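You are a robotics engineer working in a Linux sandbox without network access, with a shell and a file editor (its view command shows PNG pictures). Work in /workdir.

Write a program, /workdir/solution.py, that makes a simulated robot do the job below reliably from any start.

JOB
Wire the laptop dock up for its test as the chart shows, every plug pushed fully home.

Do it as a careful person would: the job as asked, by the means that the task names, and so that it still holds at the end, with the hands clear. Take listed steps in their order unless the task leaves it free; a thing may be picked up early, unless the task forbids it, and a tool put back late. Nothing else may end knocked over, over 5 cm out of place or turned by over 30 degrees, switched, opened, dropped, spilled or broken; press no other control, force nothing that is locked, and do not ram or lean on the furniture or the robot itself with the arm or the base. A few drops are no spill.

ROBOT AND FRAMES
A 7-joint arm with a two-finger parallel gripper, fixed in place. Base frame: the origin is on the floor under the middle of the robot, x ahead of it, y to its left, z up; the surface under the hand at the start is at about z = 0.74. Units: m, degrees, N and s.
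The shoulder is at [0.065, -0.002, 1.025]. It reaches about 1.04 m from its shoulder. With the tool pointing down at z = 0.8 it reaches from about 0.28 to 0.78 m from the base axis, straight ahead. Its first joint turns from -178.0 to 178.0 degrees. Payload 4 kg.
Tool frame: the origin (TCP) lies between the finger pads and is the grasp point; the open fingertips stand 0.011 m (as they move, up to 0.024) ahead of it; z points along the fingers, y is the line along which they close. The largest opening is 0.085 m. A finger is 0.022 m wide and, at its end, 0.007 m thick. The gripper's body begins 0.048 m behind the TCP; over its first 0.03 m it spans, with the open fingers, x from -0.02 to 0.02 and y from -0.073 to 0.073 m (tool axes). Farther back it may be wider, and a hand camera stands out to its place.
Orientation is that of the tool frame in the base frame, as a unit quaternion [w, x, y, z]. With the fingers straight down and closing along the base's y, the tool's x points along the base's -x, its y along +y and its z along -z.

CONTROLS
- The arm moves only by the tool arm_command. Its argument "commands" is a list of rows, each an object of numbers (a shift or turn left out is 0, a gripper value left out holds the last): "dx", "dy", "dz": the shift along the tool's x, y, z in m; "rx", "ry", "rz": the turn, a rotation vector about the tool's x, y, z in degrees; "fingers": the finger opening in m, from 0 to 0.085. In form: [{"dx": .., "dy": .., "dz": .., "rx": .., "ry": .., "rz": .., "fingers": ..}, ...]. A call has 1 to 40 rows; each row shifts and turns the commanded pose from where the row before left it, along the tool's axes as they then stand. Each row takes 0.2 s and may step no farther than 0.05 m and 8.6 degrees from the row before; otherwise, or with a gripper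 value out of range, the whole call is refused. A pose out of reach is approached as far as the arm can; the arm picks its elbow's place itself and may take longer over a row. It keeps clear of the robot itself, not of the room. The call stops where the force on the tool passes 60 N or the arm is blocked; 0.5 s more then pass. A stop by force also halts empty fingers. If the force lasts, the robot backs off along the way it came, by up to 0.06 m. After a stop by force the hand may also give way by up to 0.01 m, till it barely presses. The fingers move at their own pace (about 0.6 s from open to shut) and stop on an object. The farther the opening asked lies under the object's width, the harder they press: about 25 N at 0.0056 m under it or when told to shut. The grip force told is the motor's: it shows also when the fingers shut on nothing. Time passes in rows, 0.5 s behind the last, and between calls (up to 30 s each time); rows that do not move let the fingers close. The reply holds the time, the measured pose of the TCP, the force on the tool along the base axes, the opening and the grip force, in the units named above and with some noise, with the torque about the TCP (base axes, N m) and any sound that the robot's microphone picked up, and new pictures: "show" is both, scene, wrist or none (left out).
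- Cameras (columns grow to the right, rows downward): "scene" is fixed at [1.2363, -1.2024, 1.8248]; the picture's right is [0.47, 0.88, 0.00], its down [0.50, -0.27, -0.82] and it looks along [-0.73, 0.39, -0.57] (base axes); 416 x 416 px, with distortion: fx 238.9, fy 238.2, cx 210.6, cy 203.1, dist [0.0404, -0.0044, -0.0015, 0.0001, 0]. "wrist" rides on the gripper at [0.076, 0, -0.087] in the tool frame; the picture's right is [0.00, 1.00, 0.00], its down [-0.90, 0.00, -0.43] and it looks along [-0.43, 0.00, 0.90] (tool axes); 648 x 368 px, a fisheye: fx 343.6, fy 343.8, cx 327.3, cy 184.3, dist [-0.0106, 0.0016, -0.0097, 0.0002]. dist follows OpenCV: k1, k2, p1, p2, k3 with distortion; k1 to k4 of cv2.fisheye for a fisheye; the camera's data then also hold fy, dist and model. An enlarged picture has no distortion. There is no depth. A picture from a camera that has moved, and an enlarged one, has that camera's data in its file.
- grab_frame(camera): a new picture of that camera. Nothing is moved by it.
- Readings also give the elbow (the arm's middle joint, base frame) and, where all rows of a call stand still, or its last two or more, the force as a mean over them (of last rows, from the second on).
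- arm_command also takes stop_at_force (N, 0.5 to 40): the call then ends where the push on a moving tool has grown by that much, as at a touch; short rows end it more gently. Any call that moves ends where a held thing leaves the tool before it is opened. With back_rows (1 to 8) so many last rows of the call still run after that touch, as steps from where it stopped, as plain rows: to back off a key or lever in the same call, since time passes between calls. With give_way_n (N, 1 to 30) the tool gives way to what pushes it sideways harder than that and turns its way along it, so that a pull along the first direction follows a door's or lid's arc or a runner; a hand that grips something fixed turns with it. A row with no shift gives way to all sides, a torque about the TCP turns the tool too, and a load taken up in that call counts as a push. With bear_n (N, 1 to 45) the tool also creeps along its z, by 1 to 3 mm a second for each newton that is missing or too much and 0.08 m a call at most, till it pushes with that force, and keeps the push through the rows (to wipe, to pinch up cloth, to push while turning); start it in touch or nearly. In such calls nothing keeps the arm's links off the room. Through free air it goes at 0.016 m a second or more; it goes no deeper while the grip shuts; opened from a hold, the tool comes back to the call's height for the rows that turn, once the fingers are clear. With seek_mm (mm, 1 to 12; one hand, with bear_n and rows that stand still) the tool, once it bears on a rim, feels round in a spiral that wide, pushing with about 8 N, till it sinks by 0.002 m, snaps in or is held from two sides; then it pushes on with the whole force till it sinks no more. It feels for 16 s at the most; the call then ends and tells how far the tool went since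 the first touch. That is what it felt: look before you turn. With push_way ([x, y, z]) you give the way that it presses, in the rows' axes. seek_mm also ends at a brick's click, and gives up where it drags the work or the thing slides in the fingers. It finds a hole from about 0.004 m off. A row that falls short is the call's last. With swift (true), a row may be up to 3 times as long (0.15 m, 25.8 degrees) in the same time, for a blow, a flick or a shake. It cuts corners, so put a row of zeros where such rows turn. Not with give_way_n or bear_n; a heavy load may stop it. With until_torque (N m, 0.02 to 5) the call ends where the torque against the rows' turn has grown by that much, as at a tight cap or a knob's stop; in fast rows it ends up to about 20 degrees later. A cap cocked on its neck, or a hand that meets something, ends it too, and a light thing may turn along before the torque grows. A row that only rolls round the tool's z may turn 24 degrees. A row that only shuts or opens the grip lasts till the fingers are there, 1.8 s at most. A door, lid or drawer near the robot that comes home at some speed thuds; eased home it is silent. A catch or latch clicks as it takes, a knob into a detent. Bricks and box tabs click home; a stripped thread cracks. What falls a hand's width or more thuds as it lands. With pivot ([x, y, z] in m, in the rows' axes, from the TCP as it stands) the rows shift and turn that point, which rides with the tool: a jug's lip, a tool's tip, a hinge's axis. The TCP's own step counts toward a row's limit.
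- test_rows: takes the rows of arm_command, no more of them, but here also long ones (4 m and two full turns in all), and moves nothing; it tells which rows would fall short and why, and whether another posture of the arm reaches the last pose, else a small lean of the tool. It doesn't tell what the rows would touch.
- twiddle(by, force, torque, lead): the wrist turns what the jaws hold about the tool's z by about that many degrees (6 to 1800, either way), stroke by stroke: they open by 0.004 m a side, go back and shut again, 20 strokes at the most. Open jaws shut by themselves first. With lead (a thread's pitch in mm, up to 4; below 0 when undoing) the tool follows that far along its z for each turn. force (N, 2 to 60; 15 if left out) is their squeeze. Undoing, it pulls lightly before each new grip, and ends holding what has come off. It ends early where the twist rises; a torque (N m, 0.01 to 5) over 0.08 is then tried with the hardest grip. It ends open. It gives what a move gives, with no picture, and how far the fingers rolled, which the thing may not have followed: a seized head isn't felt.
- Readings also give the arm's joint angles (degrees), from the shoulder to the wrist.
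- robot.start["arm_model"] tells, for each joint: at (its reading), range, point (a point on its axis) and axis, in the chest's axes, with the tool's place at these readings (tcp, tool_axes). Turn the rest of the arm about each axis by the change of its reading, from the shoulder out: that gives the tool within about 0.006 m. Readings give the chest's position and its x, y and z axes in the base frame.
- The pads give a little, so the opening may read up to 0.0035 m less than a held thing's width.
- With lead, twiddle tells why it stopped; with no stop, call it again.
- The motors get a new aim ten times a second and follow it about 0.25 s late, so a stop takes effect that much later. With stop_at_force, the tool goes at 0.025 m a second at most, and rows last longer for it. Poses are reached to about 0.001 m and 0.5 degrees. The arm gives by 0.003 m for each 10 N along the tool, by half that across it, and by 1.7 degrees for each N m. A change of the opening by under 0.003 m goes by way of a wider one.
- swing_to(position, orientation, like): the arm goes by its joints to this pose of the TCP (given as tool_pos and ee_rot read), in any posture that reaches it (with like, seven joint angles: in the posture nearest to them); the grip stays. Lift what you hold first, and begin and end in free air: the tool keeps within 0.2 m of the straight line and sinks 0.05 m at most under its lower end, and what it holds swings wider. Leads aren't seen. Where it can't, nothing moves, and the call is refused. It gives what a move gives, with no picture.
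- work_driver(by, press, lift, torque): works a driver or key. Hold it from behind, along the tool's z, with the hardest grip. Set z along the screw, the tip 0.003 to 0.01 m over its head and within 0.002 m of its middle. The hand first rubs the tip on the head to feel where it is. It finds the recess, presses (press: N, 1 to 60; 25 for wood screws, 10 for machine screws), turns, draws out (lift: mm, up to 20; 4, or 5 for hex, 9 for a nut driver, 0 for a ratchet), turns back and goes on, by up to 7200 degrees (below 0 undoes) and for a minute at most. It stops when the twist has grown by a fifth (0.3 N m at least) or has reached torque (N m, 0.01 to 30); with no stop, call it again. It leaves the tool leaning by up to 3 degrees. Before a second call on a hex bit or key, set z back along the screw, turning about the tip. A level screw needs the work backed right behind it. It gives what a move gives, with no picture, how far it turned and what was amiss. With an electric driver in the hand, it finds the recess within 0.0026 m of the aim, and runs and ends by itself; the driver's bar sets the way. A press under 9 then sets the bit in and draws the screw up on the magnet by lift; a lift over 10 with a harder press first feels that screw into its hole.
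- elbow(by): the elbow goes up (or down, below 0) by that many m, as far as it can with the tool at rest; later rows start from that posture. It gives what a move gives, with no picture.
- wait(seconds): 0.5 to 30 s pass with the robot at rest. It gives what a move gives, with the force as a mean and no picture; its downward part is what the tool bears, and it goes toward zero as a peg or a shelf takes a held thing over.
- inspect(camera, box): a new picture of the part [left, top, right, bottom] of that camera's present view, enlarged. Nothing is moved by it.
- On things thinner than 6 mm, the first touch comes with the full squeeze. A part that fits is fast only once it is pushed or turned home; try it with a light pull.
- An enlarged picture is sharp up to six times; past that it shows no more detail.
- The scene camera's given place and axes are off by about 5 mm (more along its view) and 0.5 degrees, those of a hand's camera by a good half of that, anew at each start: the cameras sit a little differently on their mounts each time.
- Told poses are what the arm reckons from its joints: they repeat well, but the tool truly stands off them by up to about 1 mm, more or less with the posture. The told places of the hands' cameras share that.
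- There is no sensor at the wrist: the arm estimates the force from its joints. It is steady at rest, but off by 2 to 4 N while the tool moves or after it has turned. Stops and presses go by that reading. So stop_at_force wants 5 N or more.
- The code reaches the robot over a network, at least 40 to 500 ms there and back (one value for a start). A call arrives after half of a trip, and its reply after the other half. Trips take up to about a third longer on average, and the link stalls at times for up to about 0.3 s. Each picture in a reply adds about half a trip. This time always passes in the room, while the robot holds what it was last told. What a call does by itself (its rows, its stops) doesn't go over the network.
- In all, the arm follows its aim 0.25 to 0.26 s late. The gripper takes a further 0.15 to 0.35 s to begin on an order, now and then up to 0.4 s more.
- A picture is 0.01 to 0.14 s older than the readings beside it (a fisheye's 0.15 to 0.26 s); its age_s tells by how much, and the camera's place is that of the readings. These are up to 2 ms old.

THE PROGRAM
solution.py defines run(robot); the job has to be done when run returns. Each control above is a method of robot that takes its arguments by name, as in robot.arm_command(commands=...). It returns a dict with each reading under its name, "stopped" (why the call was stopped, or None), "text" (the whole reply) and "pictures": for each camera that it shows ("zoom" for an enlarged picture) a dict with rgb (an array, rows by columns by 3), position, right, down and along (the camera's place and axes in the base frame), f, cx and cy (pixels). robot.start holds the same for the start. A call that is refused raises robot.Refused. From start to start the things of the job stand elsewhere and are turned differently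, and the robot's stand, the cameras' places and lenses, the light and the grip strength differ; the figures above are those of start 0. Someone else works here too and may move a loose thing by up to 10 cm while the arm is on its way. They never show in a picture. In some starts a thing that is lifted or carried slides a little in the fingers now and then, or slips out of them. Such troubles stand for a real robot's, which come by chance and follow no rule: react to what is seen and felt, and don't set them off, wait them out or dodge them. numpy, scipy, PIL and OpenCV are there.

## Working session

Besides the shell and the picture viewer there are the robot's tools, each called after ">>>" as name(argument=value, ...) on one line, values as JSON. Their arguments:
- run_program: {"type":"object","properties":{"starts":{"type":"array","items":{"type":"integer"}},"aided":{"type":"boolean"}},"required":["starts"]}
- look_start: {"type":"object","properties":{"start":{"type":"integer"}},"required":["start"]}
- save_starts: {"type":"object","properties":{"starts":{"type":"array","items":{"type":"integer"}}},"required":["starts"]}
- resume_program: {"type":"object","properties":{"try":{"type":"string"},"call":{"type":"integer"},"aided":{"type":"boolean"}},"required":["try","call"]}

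Start 0 reads:
time_s: 0.0
tool_pos: [-0.1334, 0.3521, 1.0714]
ee_rot: [-0.001, 0.001, 1.0, 0.0]
contact_force: [0.0, 0.0, 0.0]
wrist_torque: [0.0, 0.0, 0.0]
gripper_width: 0.0851
finger_force: 0.1
joint angles: [69.9, 36.2, -87.1, 85.8, 36.1, 91.5, 24.8]
elbow: [0.1541, 0.2251, 1.3681]
chest position: [0.0, -0.0001, 1.025]
chest axes: [[1.0, 0.0, 0.0], [0.0, 1.0, 0.0], [0.0, 0.0, 1.0]]
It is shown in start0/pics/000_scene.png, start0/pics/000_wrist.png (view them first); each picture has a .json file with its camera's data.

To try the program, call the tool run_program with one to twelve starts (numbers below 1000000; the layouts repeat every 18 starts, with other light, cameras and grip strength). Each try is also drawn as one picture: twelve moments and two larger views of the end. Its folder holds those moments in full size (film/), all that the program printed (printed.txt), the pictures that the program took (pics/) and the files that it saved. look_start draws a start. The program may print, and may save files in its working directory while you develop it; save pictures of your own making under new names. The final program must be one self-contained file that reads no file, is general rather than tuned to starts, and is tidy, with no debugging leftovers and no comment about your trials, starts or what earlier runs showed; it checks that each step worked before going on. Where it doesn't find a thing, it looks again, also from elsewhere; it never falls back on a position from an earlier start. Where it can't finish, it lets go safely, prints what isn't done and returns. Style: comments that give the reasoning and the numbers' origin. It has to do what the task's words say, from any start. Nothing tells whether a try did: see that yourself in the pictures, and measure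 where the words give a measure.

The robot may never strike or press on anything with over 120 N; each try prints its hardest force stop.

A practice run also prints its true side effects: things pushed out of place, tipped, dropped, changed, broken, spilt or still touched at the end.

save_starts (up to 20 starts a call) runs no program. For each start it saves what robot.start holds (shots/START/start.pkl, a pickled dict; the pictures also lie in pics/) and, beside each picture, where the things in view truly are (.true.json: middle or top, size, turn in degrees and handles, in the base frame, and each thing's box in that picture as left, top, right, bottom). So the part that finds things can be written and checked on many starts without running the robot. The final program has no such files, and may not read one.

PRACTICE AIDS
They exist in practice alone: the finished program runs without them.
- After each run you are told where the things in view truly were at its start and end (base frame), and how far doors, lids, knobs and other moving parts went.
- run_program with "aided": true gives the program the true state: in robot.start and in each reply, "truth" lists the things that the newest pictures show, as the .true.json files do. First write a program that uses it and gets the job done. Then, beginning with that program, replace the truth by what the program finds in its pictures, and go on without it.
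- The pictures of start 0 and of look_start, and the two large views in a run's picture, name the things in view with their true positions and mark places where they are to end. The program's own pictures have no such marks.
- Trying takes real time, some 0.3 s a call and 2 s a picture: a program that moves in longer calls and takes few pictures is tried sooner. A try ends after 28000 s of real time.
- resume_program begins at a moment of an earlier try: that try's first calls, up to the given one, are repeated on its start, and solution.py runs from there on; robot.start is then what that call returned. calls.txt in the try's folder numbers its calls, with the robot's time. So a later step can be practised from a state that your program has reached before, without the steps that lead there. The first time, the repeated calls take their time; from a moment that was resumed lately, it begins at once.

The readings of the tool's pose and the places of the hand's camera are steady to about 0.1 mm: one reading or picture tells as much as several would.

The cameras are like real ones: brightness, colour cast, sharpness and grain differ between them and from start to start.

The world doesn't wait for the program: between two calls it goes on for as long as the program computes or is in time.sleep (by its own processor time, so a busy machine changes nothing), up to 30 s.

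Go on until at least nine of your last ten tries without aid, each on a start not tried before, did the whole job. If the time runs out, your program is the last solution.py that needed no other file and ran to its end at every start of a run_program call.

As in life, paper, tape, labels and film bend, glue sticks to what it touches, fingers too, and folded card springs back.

```bash
cd /workdir; ls -laR . | head -50; cat start0/pics/*.json; nproc; free -g; python3 -c "import cv2,scipy,numpy,sys;print(cv2.__version__,scipy.__version__,numpy.__version__,sys.version)"
```

```text
.:
total 16
drwxr-xr-x  4 agent agent 4096 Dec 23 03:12 .
drwxr-xr-x 22 root  root  4096 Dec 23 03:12 ..
drwxr-xr-x  2 agent agent 4096 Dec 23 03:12 pics
drwxr-xr-x  3 agent agent 4096 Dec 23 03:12 start0

./pics:
total 8
drwxr-xr-x 2 agent agent 4096 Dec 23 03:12 .
drwxr-xr-x 4 agent agent 4096 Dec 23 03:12 ..

./start0:
total 12
drwxr-xr-x 3 agent agent 4096 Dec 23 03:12 .
drwxr-xr-x 4 agent agent 4096 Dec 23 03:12 ..
drwxr-xr-x 2 agent agent 4096 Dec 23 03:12 pics

./start0/pics:
total 628
drwxr-xr-x 2 agent agent   4096 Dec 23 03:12 .
drwxr-xr-x 3 agent agent   4096 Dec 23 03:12 ..
-rw-r--r-- 1 agent agent    277 Jan  1  1970 000_scene.json
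-rw-r--r-- 1 agent agent 255068 Jan  1  1970 000_scene.png
-rw-r--r-- 1 agent agent    274 Jan  1  1970 000_wrist.json
-rw-r--r-- 1 agent agent 364956 Jan  1  1970 000_wrist.png
{"position": [1.2363, -1.2024, 1.8248], "right": [0.4736, 0.8807, 0.0], "down": [0.4982, -0.2679, -0.8246], "along": [-0.7263, 0.3905, -0.5657], "f": 238.9, "cx": 210.6, "cy": 203.1, "fy": 238.2, "dist": [0.0404, -0.0044, -0.0015, 0.0001, 0], "model": "radial", "age_s": 0.096}{"position": [-0.2093, 0.3524, 1.1577], "right": [-0.0003, 1.0, -0.0008], "down": [0.9033, 0.0006, 0.429], "along": [0.4291, -0.0006, -0.9033], "f": 343.6, "cx": 327.3, "cy": 184.3, "fy": 343.8, "dist": [-0.0106, 0.0016, -0.0097, 0.0002], "model": "fisheye", "age_s": 0.199}2
               total        used        free      shared  buff/cache   available
Mem:               3           0           3           0           0           3
Swap:              0           0           0
4.12.0 1.16.1 2.3.5 3.13.15 (main, Aug  5 2026, 12:25:43) [GCC 15.3.0]
```

View /workdir/start0/pics/000_scene.png

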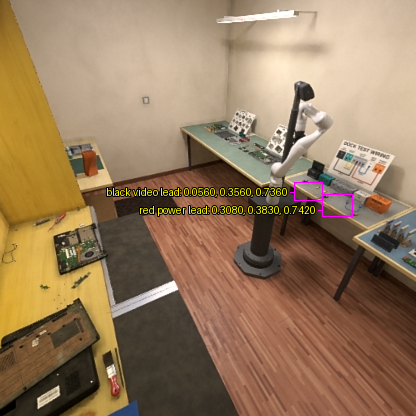

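View /workdir/start0/pics/000_wrist.png

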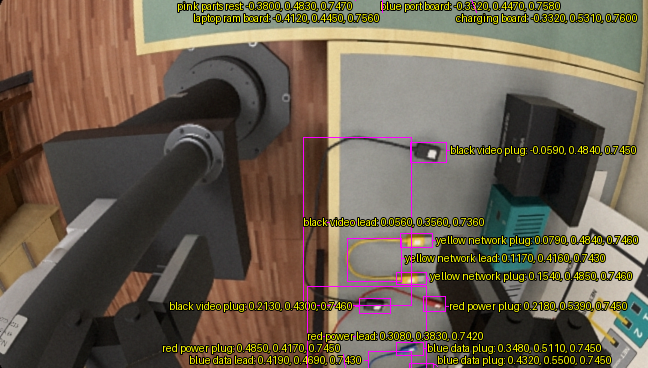

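>>> save_starts(starts=[0,1,2,3,4,5,6,7,8,9,10,11,12,13,14,15,16,17])

```text
shots/0: start.pkl, pics/000_scene.true.json, pics/000_wrist.true.json
shots/1: start.pkl, pics/000_scene.true.json, pics/000_wrist.true.json
shots/2: start.pkl, pics/000_scene.true.json, pics/000_wrist.true.json
shots/3: start.pkl, pics/000_scene.true.json, pics/000_wrist.true.json
shots/4: start.pkl, pics/000_scene.true.json, pics/000_wrist.true.json
shots/5: start.pkl, pics/000_scene.true.json, pics/000_wrist.true.json
shots/6: start.pkl, pics/000_scene.true.json, pics/000_wrist.true.json
shots/7: start.pkl, pics/000_scene.true.json, pics/000_wrist.true.json
shots/8: start.pkl, pics/000_scene.true.json, pics/000_wrist.true.json
shots/9: start.pkl, pics/000_scene.true.json, pics/000_wrist.true.json
shots/10: start.pkl, pics/000_scene.true.json, pics/000_wrist.true.json
shots/11: start.pkl, pics/000_scene.true.json, pics/000_wrist.true.json
shots/12: start.pkl, pics/000_scene.true.json, pics/000_wrist.true.json
shots/13: start.pkl, pics/000_scene.true.json, pics/000_wrist.true.json
shots/14: start.pkl, pics/000_scene.true.json, pics/000_wrist.true.json
shots/15: start.pkl, pics/000_scene.true.json, pics/000_wrist.true.json
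shots/16: start.pkl, pics/000_scene.true.json, pics/000_wrist.true.json
shots/17: start.pkl, pics/000_scene.true.json, pics/000_wrist.true.json
```

>>> look_start(start=1)

```text
time_s: 0.0
tool_pos: [0.1992, 0.3189, 1.0988]
ee_rot: [-0.001, 0.002, 1.0, 0.001]
contact_force: [0.0, 0.0, 0.0]
wrist_torque: [0.0, 0.0, 0.0]
gripper_width: 0.0853
finger_force: 0.1
joint angles: [66.0, 4.8, -0.1, 91.8, -0.1, 83.4, 113.7]
elbow: [0.0789, 0.0301, 1.4441]
chest position: [-0.0, 0.0001, 1.0249]
chest axes: [[1.0, 0.0, 0.0], [0.0, 1.0, 0.0], [0.0, 0.0, 1.0]]
pictures: runs/002_start1/pics/000_scene.png, runs/002_start1/pics/000_wrist.png
```

```bash
cd /workdir; ls -R shots/0; cat shots/0/pics/000_wrist.true.json; echo; cat shots/0/pics/000_scene.true.json; python3 -c "
import pickle
d=pickle.load(open('shots/0/start.pkl','rb'))
for k,v in d.items():
    if k=='pictures':
        for c,p in v.items(): print(c,{a:(b if a!='rgb' else b.shape) for a,b in p.items()})
    else: print(k,repr(v))
"
```

```text
shots/0:
pics
start.pkl

shots/0/pics:
000_scene.json
000_scene.png
000_scene.true.json
000_wrist.json
000_wrist.png
000_wrist.true.json
{"time_s": 0.0, "things": [{"name": "yellow network lead", "centre": [0.117, 0.416, 0.743], "corners": [[0.089, 0.392, 0.742], [0.143, 0.394, 0.742], [0.154, 0.463, 0.746], [0.079, 0.462, 0.746]], "top_z": 0.746, "box": [347, 238, 401, 281]}, {"name": "yellow network plug", "centre": [0.079, 0.484, 0.746], "size": [0.015, 0.013, 0.048], "yaw": 1.0, "tilt": 90, "foot_top_z": [0.74, 0.753], "box": [400, 233, 432, 247]}, {"name": "yellow network plug", "centre": [0.154, 0.485, 0.746], "size": [0.015, 0.013, 0.048], "yaw": 1.0, "tilt": 90, "foot_top_z": [0.74, 0.753], "box": [396, 272, 426, 284]}, {"name": "black video lead", "centre": [0.056, 0.356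, 0.736], "corners": [[0.178, 0.321, 0.736], [0.209, 0.407, 0.747], [-0.064, 0.461, 0.745], [-0.066, 0.36, 0.743]], "top_z": 0.747, "box": [303, 137, 411, 305]}, {"name": "black video plug", "centre": [-0.059, 0.484, 0.745], "size": [0.02, 0.011, 0.05], "yaw": -11.0, "tilt": 90, "foot_top_z": [0.74, 0.751], "box": [410, 142, 446, 162]}, {"name": "black video plug", "centre": [0.213, 0.43, 0.746], "size": [0.02, 0.011, 0.05], "yaw": -12.0, "tilt": 88, "foot_top_z": [0.74, 0.752], "box": [359, 298, 390, 313]}, {"name": "blue data lead", "centre": [0.419, 0.469, 0.743], "corners": [[0.396, 0.438, 0.742], [0.457, 0.467, 0.742], [0.442, 0.53, 0.745], [0.358, 0.49, 0.745]], "top_z": 0.745, "box": [368, 351, 411, 379]}, {"name": "blue data plug", "centre": [0.348, 0.511, 0.745], "size": [0.016, 0.01, 0.05], "yaw": 25.0, "tilt": 90, "foot_top_z": [0.74, 0.75], "box": [396, 342, 423, 355]}, {"name": "blue data plug", "centre": [0.432, 0.55, 0.745], "size": [0.016, 0.01, 0.05], "yaw": 25.0, "tilt": 90, "foot_top_z": [0.74, 0.75], "box": [409, 363, 433, 375]}, {"name": "red power lead", "centre": [0.308, 0.383, 0.742], "corners": [[0.428, 0.313, 0.739], [0.475, 0.396, 0.745], [0.208, 0.517, 0.745], [0.182, 0.429, 0.742]], "top_z": 0.745, "box": [307, 286, 426, 384]}, {"name": "red power plug", "centre": [0.218, 0.539, 0.745], "size": [0.011, 0.011, 0.05], "yaw": -25.0, "tilt": 90, "foot_top_z": [0.74, 0.751], "box": [423, 296, 445, 311]}, {"name": "red power plug", "centre": [0.485, 0.417, 0.745], "size": [0.011, 0.011, 0.05], "yaw": -24.0, "tilt": 90, "foot_top_z": [0.74, 0.751], "box": [347, 381, 366, 388]}, {"name": "blue port board", "centre": [-0.332, 0.447, 0.758], "size": [0.03, 0.064, 0.008], "yaw": 0.0, "tilt": 0, "foot_top_z": [0.754, 0.762], "box": [380, -78, 440, -48]},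 {"name": "charging board", "centre": [-0.332, 0.531, 0.76], "size": [0.026, 0.04, 0.012], "yaw": 0.0, "tilt": 0, "foot_top_z": [0.754, 0.765], "box": [456, -67, 496, -39]}, {"name": "pink parts rest", "centre": [-0.38, 0.483, 0.747], "size": [0.16, 0.164, 0.014], "yaw": 0.0, "tilt": 0, "foot_top_z": [0.74, 0.754], "box": [359, -150, 531, -15]}, {"name": "laptop ram board", "centre": [-0.412, 0.445, 0.756], "size": [0.068, 0.03, 0.004], "yaw": 0.0, "tilt": 0, "foot_top_z": [0.754, 0.758], "box": [386, -143, 429, -94]}]}
{"time_s": 0.0, "things": [{"name": "yellow network lead", "centre": [0.117, 0.416, 0.743], "corners": [[0.089, 0.392, 0.742], [0.143, 0.394, 0.742], [0.154, 0.463, 0.746], [0.079, 0.462, 0.746]], "top_z": 0.746}, {"name": "yellow network plug", "centre": [0.079, 0.484, 0.746], "size": [0.015, 0.013, 0.048], "yaw": 1.0, "tilt": 90, "foot_top_z": [0.74, 0.753]}, {"name": "yellow network plug", "centre": [0.154, 0.485, 0.746], "size": [0.015, 0.013, 0.048], "yaw": 1.0, "tilt": 90, "foot_top_z": [0.74, 0.753]}, {"name": "black video lead", "centre": [0.056, 0.356, 0.736], "corners": [[0.178, 0.321, 0.736], [0.209, 0.407, 0.747], [-0.064, 0.461, 0.745], [-0.066, 0.36, 0.743]], "top_z": 0.747, "box": [294, 182, 322, 200]}, {"name": "black video plug", "centre": [-0.059, 0.484, 0.745], "size": [0.02, 0.011, 0.05], "yaw": -11.0, "tilt": 90, "foot_top_z": [0.74, 0.751]}, {"name": "black video plug", "centre": [0.213, 0.43, 0.746], "size": [0.02, 0.011, 0.05], "yaw": -12.0, "tilt": 88, "foot_top_z": [0.74, 0.752]}, {"name": "blue data lead", "centre": [0.419, 0.469, 0.743], "corners": [[0.396, 0.438, 0.742], [0.457, 0.467, 0.742], [0.442, 0.53, 0.745], [0.358, 0.49, 0.745]], "top_z": 0.745}, {"name": "blue data plug", "centre": [0.348, 0.511, 0.745], "size": [0.016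, 0.01, 0.05], "yaw": 25.0, "tilt": 90, "foot_top_z": [0.74, 0.75]}, {"name": "blue data plug", "centre": [0.432, 0.55, 0.745], "size": [0.016, 0.01, 0.05], "yaw": 25.0, "tilt": 90, "foot_top_z": [0.74, 0.75]}, {"name": "red power lead", "centre": [0.308, 0.383, 0.742], "corners": [[0.428, 0.313, 0.739], [0.475, 0.396, 0.745], [0.208, 0.517, 0.745], [0.182, 0.429, 0.742]], "top_z": 0.745, "box": [322, 194, 352, 216]}, {"name": "red power plug", "centre": [0.218, 0.539, 0.745], "size": [0.011, 0.011, 0.05], "yaw": -25.0, "tilt": 90, "foot_top_z": [0.74, 0.751]}, {"name": "red power plug", "centre": [0.485, 0.417, 0.745], "size": [0.011, 0.011, 0.05], "yaw": -24.0, "tilt": 90, "foot_top_z": [0.74, 0.751]}, {"name": "blue port board", "centre": [-0.332, 0.447, 0.758], "size": [0.03, 0.064, 0.008], "yaw": 0.0, "tilt": 0, "foot_top_z": [0.754, 0.762]}, {"name": "charging board", "centre": [-0.332, 0.531, 0.76], "size": [0.026, 0.04, 0.012], "yaw": 0.0, "tilt": 0, "foot_top_z": [0.754, 0.765]}, {"name": "pink parts rest", "centre": [-0.38, 0.483, 0.747], "size": [0.16, 0.164, 0.014], "yaw": 0.0, "tilt": 0, "foot_top_z": [0.74, 0.754]}, {"name": "laptop ram board", "centre": [-0.412, 0.445, 0.756], "size": [0.068, 0.03, 0.004], "yaw": 0.0, "tilt": 0, "foot_top_z": [0.754, 0.758]}]}stopped None
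text 'time_s: 0.0\ntool_pos: [-0.1334, 0.3521, 1.0714]\nee_rot: [-0.001, 0.001, 1.0, 0.0]\ncontact_force: [0.0, 0.0, 0.0]\nwrist_torque: [0.0, 0.0, 0.0]\ngripper_width: 0.0851\nfinger_force: 0.1\njoint angles: [69.9, 36.2, -87.1, 85.8, 36.1, 91.5, 24.8]\nelbow: [0.1541, 0.2251, 1.3681]\nchest position: [0.0, -0.0001, 1.025]\nchest axes: [[1.0, 0.0, 0.0], [0.0, 1.0, 0.0], [0.0, 0.0, 1.0]]'
time_s 0.0
tool_pos [-0.1334, 0.3521, 1.0714]
ee_rot [-0.001, 0.001, 1.0, 0.0]
contact_force [0.0, 0.0, 0.0]
wrist_torque [0.0, 0.0, 0.0]
gripper_width 0.0851
finger_force 0.1
joint angles [69.9, 36.2, -87.1, 85.8, 36.1, 91.5, 24.8]
elbow [0.1541, 0.2251, 1.3681]
chest position [0.0, -0.0001, 1.025]
chest axes [[1.0, 0.0, 0.0], [0.0, 1.0, 0.0], [0.0, 0.0, 1.0]]
scene {'position': array([ 1.2363, -1.2024,  1.8248]), 'right': array([0.4736, 0.8807, 0.    ]), 'down': array([ 0.4982, -0.2679, -0.8246]), 'along': array([-0.7263,  0.3905, -0.5657]), 'f': 238.9, 'cx': 210.6, 'cy': 203.1, 'fy': 238.2, 'dist': array([ 0.0404, -0.0044, -0.0015,  0.0001,  0.    ]), 'model': 'radial', 'age_s': 0.096, 'rgb': (416, 416, 3)}
wrist {'position': array([-0.2093,  0.3524,  1.1577]), 'right': array([-3.e-04,  1.e+00, -8.e-04]), 'down': array([9.033e-01, 6.000e-04, 4.290e-01]), 'along': array([ 4.291e-01, -6.000e-04, -9.033e-01]), 'f': 343.6, 'cx': 327.3, 'cy': 184.3, 'fy': 343.8, 'dist': array([-0.0106,  0.0016, -0.0097,  0.0002]), 'model': 'fisheye', 'age_s': 0.199, 'rgb': (368, 648, 3)}
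arm_model {'at': [69.92, 36.18, -87.07, 85.83, 36.13, 91.54, 24.81], 'range': [[-175.0, 175.0], [-126.0, 126.0], [-175.0, 175.0], [2.0, 145.0], [-175.0, 175.0], [-117.0, 117.0], [-175.0, 175.0]], 'point': [[0.06, 0.0, -0.1284], [0.0651, -0.0018, 0.0], [0.1137, 0.1126, 0.1698], [0.1543, 0.2245, 0.3434], [-0.0368, 0.3075, 0.3531], [-0.1329, 0.352, 0.3561], [-0.1332, 0.3519, 0.1887]], 'axis': [[0.0, 0.0, 1.0], [-0.9392, 0.3434, 0.0], [-0.2027, -0.5544, -0.8072], [-0.3249, -0.7396, 0.5895], [0.9066, -0.421, -0.0285], [-0.4212, -0.907, 0.0001], [0.0015, -0.0006, 1.0]], 'slides': [False, False, False, False, False, False, False], 'tcp': [-0.1334, 0.352, 0.0466], 'tool_axes': [[-1.0, 0.0017, 0.0015], [0.0017, 1.0, 0.0006], [-0.0015, 0.0006, -1.0]]}
```

View /workdir/runs/002_start1/pics/000_wrist.png

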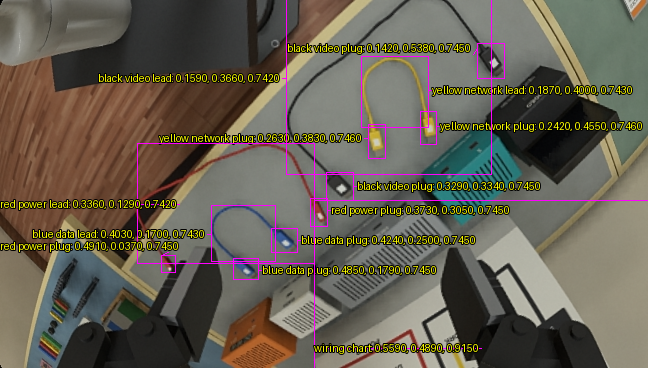

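View /workdir/runs/002_start1/pics/000_scene.png

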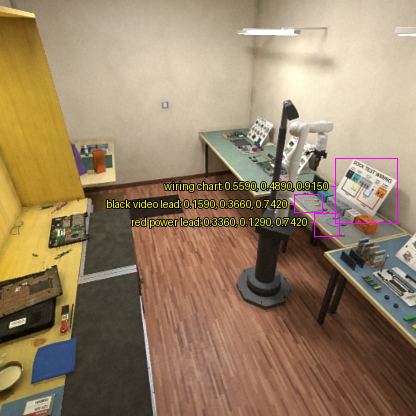

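```bash
cd /workdir; mkdir -p v; cat > mont.py <<'E'
import pickle,numpy as np,cv2,json
ims=[];sc=[]
for s in range(18):
    d=pickle.load(open(f'shots/{s}/start.pkl','rb'))
    im=d['pictures']['wrist']['rgb'][:,:,::-1].copy(); cv2.putText(im,str(s),(5,25),0,1,(0,255,255),2); ims.append(im)
    im=d['pictures']['scene']['rgb'][:,:,::-1].copy(); cv2.putText(im,str(s),(5,25),0,1,(0,255,255),2); sc.append(im)
    print(s,d['tool_pos'],d['ee_rot'],d['joint angles'],d['pictures']['scene']['position'],d['pictures']['scene']['rgb'].shape,d['pictures']['wrist']['rgb'].shape,d['chest position'])
    seen={}
    for c in ('scene','wrist'):
        for t in json.load(open(f'shots/{s}/pics/000_{c}.true.json'))['things']:
            seen[(t['name'],tuple(t.get('centre',t.get('top',[]))))]=t
    for k,t in sorted(seen.items()):
        if 'lead' not in k[0]: print('    ',k,t.get('size'),t.get('yaw'),t.get('tilt'))
for k in range(3):
    cv2.imwrite(f'v/w{k}.png',np.vstack([np.hstack(ims[k*6+i*2:k*6+i*2+2]) for i in range(3)]))
for k in range(2):
    cv2.imwrite(f'v/s{k}.png',np.vstack([np.hstack(sc[k*9+i*3:k*9+i*3+3]) for i in range(3)]))
E
python3 mont.py
```

```text
0 [-0.1334, 0.3521, 1.0714] [-0.001, 0.001, 1.0, 0.0] [69.9, 36.2, -87.1, 85.8, 36.1, 91.5, 24.8] [ 1.2363 -1.2024  1.8248] (416, 416, 3) (368, 648, 3) [0.0, -0.0001, 1.025]
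     ('black video plug', (-0.059, 0.484, 0.745)) [0.02, 0.011, 0.05] -11.0 90
     ('black video plug', (0.213, 0.43, 0.746)) [0.02, 0.011, 0.05] -12.0 88
     ('blue data plug', (0.348, 0.511, 0.745)) [0.016, 0.01, 0.05] 25.0 90
     ('blue data plug', (0.432, 0.55, 0.745)) [0.016, 0.01, 0.05] 25.0 90
     ('blue port board', (-0.332, 0.447, 0.758)) [0.03, 0.064, 0.008] 0.0 0
     ('charging board', (-0.332, 0.531, 0.76)) [0.026, 0.04, 0.012] 0.0 0
     ('laptop ram board', (-0.412, 0.445, 0.756)) [0.068, 0.03, 0.004] 0.0 0
     ('pink parts rest', (-0.38, 0.483, 0.747)) [0.16, 0.164, 0.014] 0.0 0
     ('red power plug', (0.218, 0.539, 0.745)) [0.011, 0.011, 0.05] -25.0 90
     ('red power plug', (0.485, 0.417, 0.745)) [0.011, 0.011, 0.05] -24.0 90
     ('yellow network plug', (0.079, 0.484, 0.746)) [0.015, 0.013, 0.048] 1.0 90
     ('yellow network plug', (0.154, 0.485, 0.746)) [0.015, 0.013, 0.048] 1.0 90
1 [0.1992, 0.3189, 1.0988] [-0.001, 0.002, 1.0, 0.001] [66.0, 4.8, -0.1, 91.8, -0.1, 83.4, 113.7] [ 0.401  -1.8102  1.9646] (416, 416, 3) (368, 648, 3) [-0.0, 0.0001, 1.0249]
     ('black video plug', (0.142, 0.538, 0.745)) [0.02, 0.011, 0.05] -47.0 90
     ('black video plug', (0.329, 0.334, 0.745)) [0.02, 0.011, 0.05] -47.0 90
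     ('blue data plug', (0.424, 0.25, 0.745)) [0.016, 0.01, 0.05] -49.0 90
     ('blue data plug', (0.485, 0.179, 0.745)) [0.016, 0.01, 0.05] -49.0 90
     ('red power plug', (0.373, 0.305, 0.745)) [0.011, 0.011, 0.05] -66.0 90
     ('red power plug', (0.491, 0.037, 0.745)) [0.011, 0.011, 0.05] -66.0 90
     ('wiring chart', (0.559, 0.489, 0.915)) [0.42, 0.126, 0.35] -46.0 0
     ('yellow network plug', (0.242, 0.455, 0.746)) [0.015, 0.013, 0.048] -74.0 90
     ('yellow network plug', (0.263, 0.383, 0.746)) [0.015, 0.013, 0.048] -74.0 90
2 [0.5425, -0.0284, 1.0154] [0.0, 0.0, 1.0, 0.0] [20.5, 27.9, 38.8, 80.6, -17.5, 77.6, -161.2] [-1.2544  0.4837  1.9484] (416, 416, 3) (368, 648, 3) [-0.0002, -0.0001, 1.0249]
     ('black video plug', (0.409, 0.341, 0.745)) [0.02, 0.011, 0.05] -58.0 90
     ('blue banded hard disk', (0.718, -0.049, 0.796)) [0.01, 0.07, 0.1] -45.0 0
     ('blue data plug', (0.511, 0.27, 0.745)) [0.016, 0.01, 0.05] -37.0 90
     ('blue data plug', (0.585, 0.214, 0.745)) [0.016, 0.01, 0.05] -37.0 90
     ('grooved wall', (0.654, -0.216, 0.771)) [0.118, 0.012, 0.062] -45.0 0
     ('grooved wall', (0.698, -0.172, 0.771)) [0.118, 0.012, 0.062] -45.0 0
     ('red banded hard disk', (0.747, -0.078, 0.796)) [0.01, 0.07, 0.1] -45.0 0
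     ('red power plug', (0.417, 0.266, 0.745)) [0.011, 0.011, 0.05] -33.0 90
     ('red power plug', (0.664, 0.108, 0.745)) [0.011, 0.011, 0.05] -33.0 90
     ('yellow banded hard disk', (0.777, -0.108, 0.796)) [0.01, 0.07, 0.1] -45.0 0
     ('yellow network plug', (0.303, 0.478, 0.746)) [0.015, 0.013, 0.048] -35.0 90
     ('yellow network plug', (0.364, 0.435, 0.746)) [0.015, 0.013, 0.048] -35.0 90
3 [0.3226, 0.3272, 1.0515] [0.0, 0.0, 1.0, 0.0] [51.4, 15.6, 0.5, 87.1, -0.1, 77.3, 129.0] [ 0.6528 -0.7553  2.2557] (416, 416, 3) (368, 648, 3) [-0.0, 0.0001, 1.0248]
     ('black video plug', (0.224, 0.468, 0.745)) [0.02, 0.011, 0.05] -32.0 90
     ('black video plug', (0.453, 0.316, 0.745)) [0.02, 0.011, 0.05] -36.0 90
     ('blue data plug', (0.465, 0.201, 0.745)) [0.016, 0.01, 0.05] -38.0 88
     ('blue data plug', (0.537, 0.146, 0.745)) [0.016, 0.01, 0.05] -37.0 90
     ('red power plug', (0.484, 0.274, 0.745)) [0.011, 0.011, 0.05] -46.0 90
     ('wiring chart', (0.689, 0.464, 0.915)) [0.42, 0.126, 0.35] -45.0 0
     ('yellow network plug', (0.326, 0.382, 0.746)) [0.015, 0.013, 0.048] -27.0 90
     ('yellow network plug', (0.407, 0.33, 0.749)) [0.015, 0.013, 0.048] -43.0 90
4 [0.5268, -0.005, 1.0481] [0.0, 0.001, 1.0, 0.0] [136.1, -49.6, 86.3, 80.1, 50.3, 99.2, 139.0] [-1.358   0.6005  1.7742] (416, 416, 3) (368, 648, 3) [0.0001, 0.0, 1.0249]
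     ('black video plug', (0.253, 0.544, 0.745)) [0.02, 0.011, 0.05] -61.0 90
     ('black video plug', (0.387, 0.302, 0.745)) [0.02, 0.011, 0.05] -60.0 90
     ('blue banded hard disk', (0.718, -0.049, 0.796)) [0.01, 0.07, 0.1] -45.0 0
     ('blue data plug', (0.433, 0.267, 0.745)) [0.016, 0.01, 0.05] -37.0 90
     ('blue data plug', (0.507, 0.211, 0.745)) [0.016, 0.01, 0.05] -37.0 90
     ('grooved wall', (0.698, -0.172, 0.771)) [0.118, 0.012, 0.062] -45.0 0
     ('red banded hard disk', (0.747, -0.078, 0.796)) [0.01, 0.07, 0.1] -45.0 0
     ('red power plug', (0.374, 0.347, 0.746)) [0.011, 0.011, 0.05] -50.0 90
     ('red power plug', (0.564, 0.124, 0.746)) [0.011, 0.011, 0.05] -48.0 90
     ('yellow banded hard disk', (0.777, -0.108, 0.796)) [0.01, 0.07, 0.1] -45.0 0
     ('yellow network plug', (0.348, 0.477, 0.746)) [0.015, 0.013, 0.048] -40.0 90
     ('yellow network plug', (0.405, 0.429, 0.746)) [0.015, 0.013, 0.048] -40.0 90
5 [0.1182, 0.4445, 1.0535] [0.0, 0.001, 1.0, 0.0] [79.7, 19.5, -3.9, 81.3, 1.3, 79.3, 96.3] [ 1.1675 -0.9456  2.0944] (416, 416, 3) (368, 648, 3) [-0.0, 0.0001, 1.0247]
     ('black video plug', (-0.074, 0.515, 0.745)) [0.02, 0.011, 0.05] -15.0 90
     ('black video plug', (0.193, 0.441, 0.745)) [0.02, 0.011, 0.05] -15.0 90
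     ('blue data plug', (0.257, 0.456, 0.746)) [0.016, 0.01, 0.05] -10.0 87
     ('blue data plug', (0.349, 0.439, 0.746)) [0.016, 0.01, 0.05] -9.0 88
     ('red power plug', (0.238, 0.531, 0.745)) [0.011, 0.011, 0.05] -8.0 90
     ('red power plug', (0.528, 0.491, 0.745)) [0.011, 0.011, 0.05] -8.0 90
     ('wiring chart', (0.173, 0.783, 0.915)) [0.42, 0.126, 0.35] -6.0 0
     ('yellow network plug', (0.087, 0.541, 0.746)) [0.015, 0.013, 0.048] -1.0 90
     ('yellow network plug', (0.162, 0.541, 0.746)) [0.015, 0.013, 0.048] -1.0 90
6 [0.0872, 0.4517, 1.0233] [0.0, 0.001, 1.0, 0.001] [84.1, 21.0, -3.2, 84.8, 1.2, 74.2, 92.4] [ 0.1162 -1.5756  1.7669] (416, 416, 3) (368, 648, 3) [0.0001, 0.0, 1.0246]
     ('black video plug', (0.278, 0.595, 0.745)) [0.02, 0.011, 0.05] -41.0 90
     ('black video plug', (0.486, 0.413, 0.745)) [0.02, 0.011, 0.05] -41.0 90
     ('blue data plug', (0.56, 0.348, 0.745)) [0.016, 0.01, 0.05] -41.0 90
     ('blue data plug', (0.629, 0.287, 0.745)) [0.016, 0.01, 0.05] -41.0 90
     ('blue port board', (0.046, 0.728, 0.758)) [0.03, 0.064, 0.008] -45.0 0
     ('charging board', (0.105, 0.787, 0.76)) [0.026, 0.04, 0.012] -45.0 0
     ('laptop ram board', (-0.012, 0.783, 0.756)) [0.068, 0.03, 0.004] -45.0 0
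     ('pink parts rest', (0.037, 0.787, 0.747)) [0.16, 0.164, 0.014] -45.0 0
     ('red power plug', (0.409, 0.302, 0.745)) [0.011, 0.011, 0.05] -24.0 90
     ('red power plug', (0.676, 0.183, 0.745)) [0.011, 0.011, 0.05] -24.0 90
     ('yellow network plug', (0.397, 0.503, 0.746)) [0.015, 0.013, 0.048] -47.0 90
     ('yellow network plug', (0.448, 0.448, 0.746)) [0.015, 0.013, 0.048] -47.0 90
7 [0.4899, -0.0842, 1.0542] [0.0, 0.0, 1.0, 0.001] [9.9, 18.8, 30.1, 84.2, -9.5, 79.5, -159.4] [-0.672   0.5581  2.231 ] (416, 416, 3) (368, 648, 3) [0.0, -0.0001, 1.0248]
     ('black video plug', (0.284, 0.53, 0.745)) [0.02, 0.011, 0.05] -58.0 90
     ('black video plug', (0.431, 0.295, 0.745)) [0.02, 0.011, 0.05] -58.0 90
     ('blue banded hard disk', (0.753, -0.084, 0.796)) [0.01, 0.07, 0.1] -45.0 0
     ('blue data plug', (0.534, 0.238, 0.745)) [0.016, 0.01, 0.05] -33.0 90
     ('blue data plug', (0.612, 0.187, 0.745)) [0.016, 0.01, 0.05] -33.0 90
     ('grooved wall', (0.689, -0.251, 0.771)) [0.118, 0.012, 0.062] -45.0 0
     ('grooved wall', (0.733, -0.207, 0.771)) [0.118, 0.012, 0.062] -45.0 0
     ('red banded hard disk', (0.783, -0.114, 0.796)) [0.01, 0.07, 0.1] -45.0 0
     ('red power plug', (0.534, 0.311, 0.745)) [0.011, 0.011, 0.05] -52.0 90
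     ('red power plug', (0.716, 0.082, 0.745)) [0.011, 0.011, 0.05] -52.0 90
     ('yellow network plug', (0.367, 0.415, 0.746)) [0.015, 0.013, 0.048] -28.0 90
     ('yellow network plug', (0.434, 0.38, 0.746)) [0.015, 0.013, 0.048] -28.0 90
8 [0.4187, 0.1106, 1.0435] [0.001, 0.0, 1.0, 0.0] [-33.9, 24.3, -72.9, 94.5, 23.6, 78.9, 137.8] [-0.8434  0.3998  2.2369] (416, 416, 3) (368, 648, 3) [-0.0001, 0.0, 1.0247]
     ('black video plug', (0.334, 0.514, 0.745)) [0.02, 0.011, 0.05] -40.0 90
     ('black video plug', (0.548, 0.337, 0.745)) [0.02, 0.011, 0.05] -40.0 90
     ('blue data plug', (0.627, 0.276, 0.745)) [0.016, 0.01, 0.05] -44.0 90
     ('blue data plug', (0.695, 0.211, 0.745)) [0.016, 0.01, 0.05] -44.0 90
     ('red power plug', (0.564, 0.287, 0.745)) [0.011, 0.011, 0.05] -59.0 90
     ('red power plug', (0.716, 0.037, 0.745)) [0.011, 0.011, 0.05] -59.0 90
     ('yellow network plug', (0.443, 0.399, 0.746)) [0.015, 0.013, 0.048] -31.0 90
     ('yellow network plug', (0.508, 0.36, 0.746)) [0.015, 0.013, 0.048] -31.0 90
9 [0.3101, 0.402, 1.0189] [0.0, 0.0, 1.0, 0.0] [56.6, 23.9, -2.1, 81.1, 0.9, 75.0, 121.2] [ 0.9095 -1.0815  1.8772] (416, 416, 3) (368, 648, 3) [0.0, 0.0001, 1.0247]
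     ('black video plug', (0.278, 0.465, 0.745)) [0.02, 0.011, 0.05] -44.0 90
     ('black video plug', (0.475, 0.27, 0.745)) [0.02, 0.011, 0.05] -44.0 90
     ('blue data plug', (0.582, 0.113, 0.745)) [0.016, 0.01, 0.05] -64.0 90
     ('blue port board', (0.046, 0.586, 0.758)) [0.03, 0.064, 0.008] -45.0 0
     ('charging board', (0.105, 0.646, 0.76)) [0.026, 0.04, 0.012] -45.0 0
     ('red power plug', (0.457, 0.199, 0.745)) [0.011, 0.011, 0.05] -36.0 90
     ('wiring chart', (0.711, 0.405, 0.915)) [0.42, 0.126, 0.35] -51.0 0
     ('yellow network plug', (0.358, 0.344, 0.747)) [0.015, 0.013, 0.048] -42.0 88
     ('yellow network plug', (0.421, 0.305, 0.746)) [0.015, 0.013, 0.048] -42.0 90
10 [0.4255, 0.0843, 1.0643] [0.001, -0.002, 1.0, -0.001] [-38.9, 24.0, -75.0, 91.5, 23.5, 82.6, 142.2] [ 0.0762 -1.4099  2.0258] (416, 416, 3) (368, 648, 3) [-0.0001, -0.0001, 1.0249]
     ('black video plug', (0.193, 0.54, 0.745)) [0.02, 0.011, 0.05] -46.0 90
     ('black video plug', (0.387, 0.342, 0.745)) [0.02, 0.011, 0.05] -46.0 90
     ('blue banded hard disk', (0.718, -0.049, 0.796)) [0.01, 0.07, 0.1] -45.0 0
     ('blue data plug', (0.526, 0.28, 0.745)) [0.016, 0.01, 0.05] -56.0 90
     ('blue data plug', (0.578, 0.203, 0.745)) [0.016, 0.01, 0.05] -56.0 90
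     ('red banded hard disk', (0.747, -0.078, 0.796)) [0.01, 0.07, 0.1] -45.0 0
     ('red power plug', (0.391, 0.292, 0.746)) [0.011, 0.011, 0.05] -39.0 90
     ('red power plug', (0.621, 0.111, 0.745)) [0.011, 0.011, 0.05] -38.0 90
     ('yellow network plug', (0.307, 0.454, 0.746)) [0.015, 0.013, 0.048] -49.0 90
     ('yellow network plug', (0.357, 0.398, 0.746)) [0.015, 0.013, 0.048] -48.0 90
11 [0.4412, -0.1297, 1.1113] [0.0, 0.0, 1.0, -0.001] [3.1, 12.5, 28.8, 81.4, -5.9, 87.5, -154.7] [ 0.0126 -1.8445  2.2305] (416, 416, 3) (368, 648, 3) [-0.0001, -0.0001, 1.0248]
     ('black video plug', (0.209, 0.482, 0.745)) [0.02, 0.011, 0.05] -44.0 90
     ('black video plug', (0.408, 0.289, 0.745)) [0.02, 0.011, 0.05] -44.0 90
     ('blue banded hard disk', (0.682, -0.155, 0.796)) [0.01, 0.07, 0.1] -45.0 0
     ('blue data plug', (0.416, 0.154, 0.745)) [0.016, 0.01, 0.05] -25.0 90
     ('blue data plug', (0.5, 0.119, 0.745)) [0.016, 0.01, 0.05] -23.0 90
     ('grooved wall', (0.619, -0.322, 0.771)) [0.118, 0.012, 0.062] -45.0 0
     ('grooved wall', (0.663, -0.278, 0.771)) [0.118, 0.012, 0.062] -45.0 0
     ('red banded hard disk', (0.712, -0.185, 0.796)) [0.01, 0.07, 0.1] -45.0 0
     ('red power plug', (0.44, 0.226, 0.745)) [0.011, 0.011, 0.05] -50.0 90
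     ('red power plug', (0.613, -0.009, 0.745)) [0.011, 0.011, 0.05] -54.0 90
     ('yellow network plug', (0.292, 0.323, 0.746)) [0.015, 0.013, 0.048] -51.0 90
     ('yellow network plug', (0.34, 0.265, 0.747)) [0.015, 0.013, 0.048] -52.0 87
12 [0.4658, -0.1827, 1.0487] [0.0, 0.0, 1.0, 0.0] [1.2, 20.9, 37.3, 83.8, -12.7, 79.5, -143.3] [-0.8749  0.4449  2.1763] (416, 416, 3) (368, 648, 3) [0.0003, 0.0001, 1.0249]
     ('black video plug', (0.24, 0.425, 0.745)) [0.02, 0.011, 0.05] -60.0 90
     ('black video plug', (0.378, 0.185, 0.745)) [0.02, 0.011, 0.05] -60.0 90
     ('blue banded hard disk', (0.718, -0.19, 0.796)) [0.01, 0.07, 0.1] -45.0 0
     ('blue data plug', (0.51, 0.174, 0.745)) [0.016, 0.01, 0.05] -45.0 90
     ('blue data plug', (0.576, 0.108, 0.745)) [0.016, 0.01, 0.05] -45.0 90
     ('grooved wall', (0.654, -0.357, 0.771)) [0.118, 0.012, 0.062] -45.0 0
     ('grooved wall', (0.698, -0.313, 0.771)) [0.118, 0.012, 0.062] -45.0 0
     ('red banded hard disk', (0.747, -0.22, 0.796)) [0.01, 0.07, 0.1] -45.0 0
     ('red power plug', (0.38, 0.118, 0.746)) [0.011, 0.011, 0.05] -29.0 90
     ('red power plug', (0.637, -0.024, 0.745)) [0.011, 0.011, 0.05] -29.0 90
     ('yellow network plug', (0.303, 0.317, 0.746)) [0.015, 0.013, 0.048] -11.0 90
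     ('yellow network plug', (0.377, 0.303, 0.746)) [0.015, 0.013, 0.048] -11.0 90
13 [0.4496, 0.1607, 1.0927] [0.0, 0.0, 1.0, 0.0] [-5.9, 19.3, -40.8, 79.3, 12.5, 85.9, 145.9] [-0.9312  0.7922  1.9826] (416, 416, 3) (368, 648, 3) [0.0001, -0.0, 1.0248]
     ('black video plug', (0.235, 0.574, 0.745)) [0.02, 0.011, 0.05] -60.0 90
     ('black video plug', (0.372, 0.333, 0.745)) [0.02, 0.011, 0.05] -60.0 90
     ('blue data plug', (0.507, 0.295, 0.745)) [0.016, 0.01, 0.05] -39.0 90
     ('blue data plug', (0.58, 0.237, 0.745)) [0.016, 0.01, 0.05] -39.0 90
     ('red power plug', (0.448, 0.325, 0.745)) [0.011, 0.011, 0.05] -42.0 90
     ('red power plug', (0.667, 0.13, 0.745)) [0.011, 0.011, 0.05] -42.0 90
     ('yellow network plug', (0.355, 0.474, 0.746)) [0.015, 0.013, 0.048] -50.0 90
     ('yellow network plug', (0.403, 0.417, 0.746)) [0.015, 0.013, 0.048] -50.0 90
14 [0.3093, 0.3247, 1.0373] [0.001, 0.0, 1.0, 0.0] [51.9, 14.7, -0.5, 91.0, 0.2, 74.3, 127.5] [ 0.5357 -1.0212  2.1318] (416, 416, 3) (368, 648, 3) [-0.0, 0.0, 1.0247]
     ('black video plug', (0.266, 0.609, 0.745)) [0.02, 0.011, 0.05] -45.0 90
     ('black video plug', (0.461, 0.412, 0.745)) [0.02, 0.011, 0.05] -45.0 90
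     ('blue data plug', (0.532, 0.36, 0.745)) [0.016, 0.01, 0.05] -40.0 90
     ('blue data plug', (0.603, 0.3, 0.745)) [0.016, 0.01, 0.05] -40.0 90
     ('red power plug', (0.508, 0.389, 0.745)) [0.011, 0.011, 0.05] -58.0 90
     ('red power plug', (0.663, 0.14, 0.745)) [0.011, 0.011, 0.05] -58.0 90
     ('wiring chart', (0.661, 0.57, 0.915)) [0.42, 0.126, 0.35] -40.0 0
     ('yellow network plug', (0.358, 0.54, 0.746)) [0.015, 0.013, 0.048] -35.0 90
     ('yellow network plug', (0.419, 0.497, 0.746)) [0.015, 0.013, 0.048] -35.0 90
15 [0.5335, 0.001, 1.0249] [0.0, 0.0, 1.0, 0.0] [-36.2, 39.3, -68.8, 79.0, 36.3, 85.6, 149.6] [-0.4766  0.6207  2.2528] (416, 416, 3) (368, 648, 3) [0.0001, -0.0001, 1.0249]
     ('black video plug', (0.29, 0.536, 0.745)) [0.02, 0.011, 0.05] -48.0 90
     ('black video plug', (0.477, 0.331, 0.745)) [0.02, 0.011, 0.05] -48.0 90
     ('blue banded hard disk', (0.753, -0.084, 0.796)) [0.01, 0.07, 0.1] -45.0 0
     ('blue data plug', (0.547, 0.293, 0.745)) [0.016, 0.01, 0.05] -57.0 90
     ('blue data plug', (0.597, 0.215, 0.745)) [0.016, 0.01, 0.05] -57.0 90
     ('grooved wall', (0.733, -0.207, 0.771)) [0.118, 0.012, 0.062] -45.0 0
     ('red banded hard disk', (0.783, -0.114, 0.796)) [0.01, 0.07, 0.1] -45.0 0
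     ('red power plug', (0.469, 0.264, 0.745)) [0.011, 0.011, 0.05] -46.0 90
     ('red power plug', (0.674, 0.054, 0.745)) [0.011, 0.011, 0.05] -46.0 90
     ('yellow banded hard disk', (0.812, -0.144, 0.796)) [0.01, 0.07, 0.1] -45.0 0
     ('yellow network plug', (0.343, 0.44, 0.746)) [0.015, 0.013, 0.048] -13.0 90
     ('yellow network plug', (0.416, 0.423, 0.746)) [0.015, 0.013, 0.048] -13.0 90
16 [0.4231, 0.0529, 1.0799] [0.0, 0.001, 1.0, -0.001] [-47.3, 27.9, -85.3, 90.2, 27.8, 87.6, 141.3] [-1.2408  0.7188  1.8117] (416, 416, 3) (368, 648, 3) [0.0001, 0.0002, 1.0247]
     ('black video plug', (0.196, 0.532, 0.745)) [0.02, 0.011, 0.05] -40.0 90
     ('black video plug', (0.409, 0.354, 0.745)) [0.02, 0.011, 0.05] -40.0 90
     ('blue banded hard disk', (0.682, -0.084, 0.796)) [0.01, 0.07, 0.1] -45.0 0
     ('blue data plug', (0.409, 0.213, 0.745)) [0.016, 0.01, 0.05] -17.0 90
     ('blue data plug', (0.498, 0.187, 0.745)) [0.016, 0.01, 0.05] -17.0 90
     ('red banded hard disk', (0.712, -0.114, 0.796)) [0.01, 0.07, 0.1] -45.0 0
     ('red power plug', (0.35, 0.317, 0.746)) [0.011, 0.011, 0.05] -42.0 88
     ('red power plug', (0.561, 0.111, 0.745)) [0.011, 0.011, 0.05] -44.0 90
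     ('yellow network plug', (0.287, 0.432, 0.746)) [0.015, 0.013, 0.048] -18.0 90
     ('yellow network plug', (0.358, 0.408, 0.746)) [0.015, 0.013, 0.048] -18.0 90
17 [0.2107, 0.4088, 1.0146] [0.001, 0.0, 1.0, 0.0] [68.0, 19.1, -2.3, 89.2, 0.8, 71.7, 109.6] [ 0.2669 -1.6461  1.8001] (416, 416, 3) (368, 648, 3) [0.0, -0.0, 1.0249]
     ('black video plug', (0.167, 0.416, 0.745)) [0.02, 0.011, 0.05] -50.0 90
     ('black video plug', (0.345, 0.204, 0.745)) [0.02, 0.011, 0.05] -49.0 90
     ('blue data plug', (0.515, 0.105, 0.745)) [0.016, 0.01, 0.05] -50.0 90
     ('blue port board', (-0.025, 0.586, 0.758)) [0.03, 0.064, 0.008] -45.0 0
     ('charging board', (0.035, 0.646, 0.76)) [0.026, 0.04, 0.012] -45.0 0
     ('pink parts rest', (-0.033, 0.646, 0.747)) [0.16, 0.164, 0.014] -45.0 0
     ('yellow clock cell', (-0.001, 0.681, 0.757)) [0.021, 0.02, 0.006] -45.0 0
     ('yellow network plug', (0.34, 0.345, 0.746)) [0.015, 0.013, 0.048] -61.0 90
     ('yellow network plug', (0.376, 0.279, 0.746)) [0.015, 0.013, 0.048] -61.0 90
```

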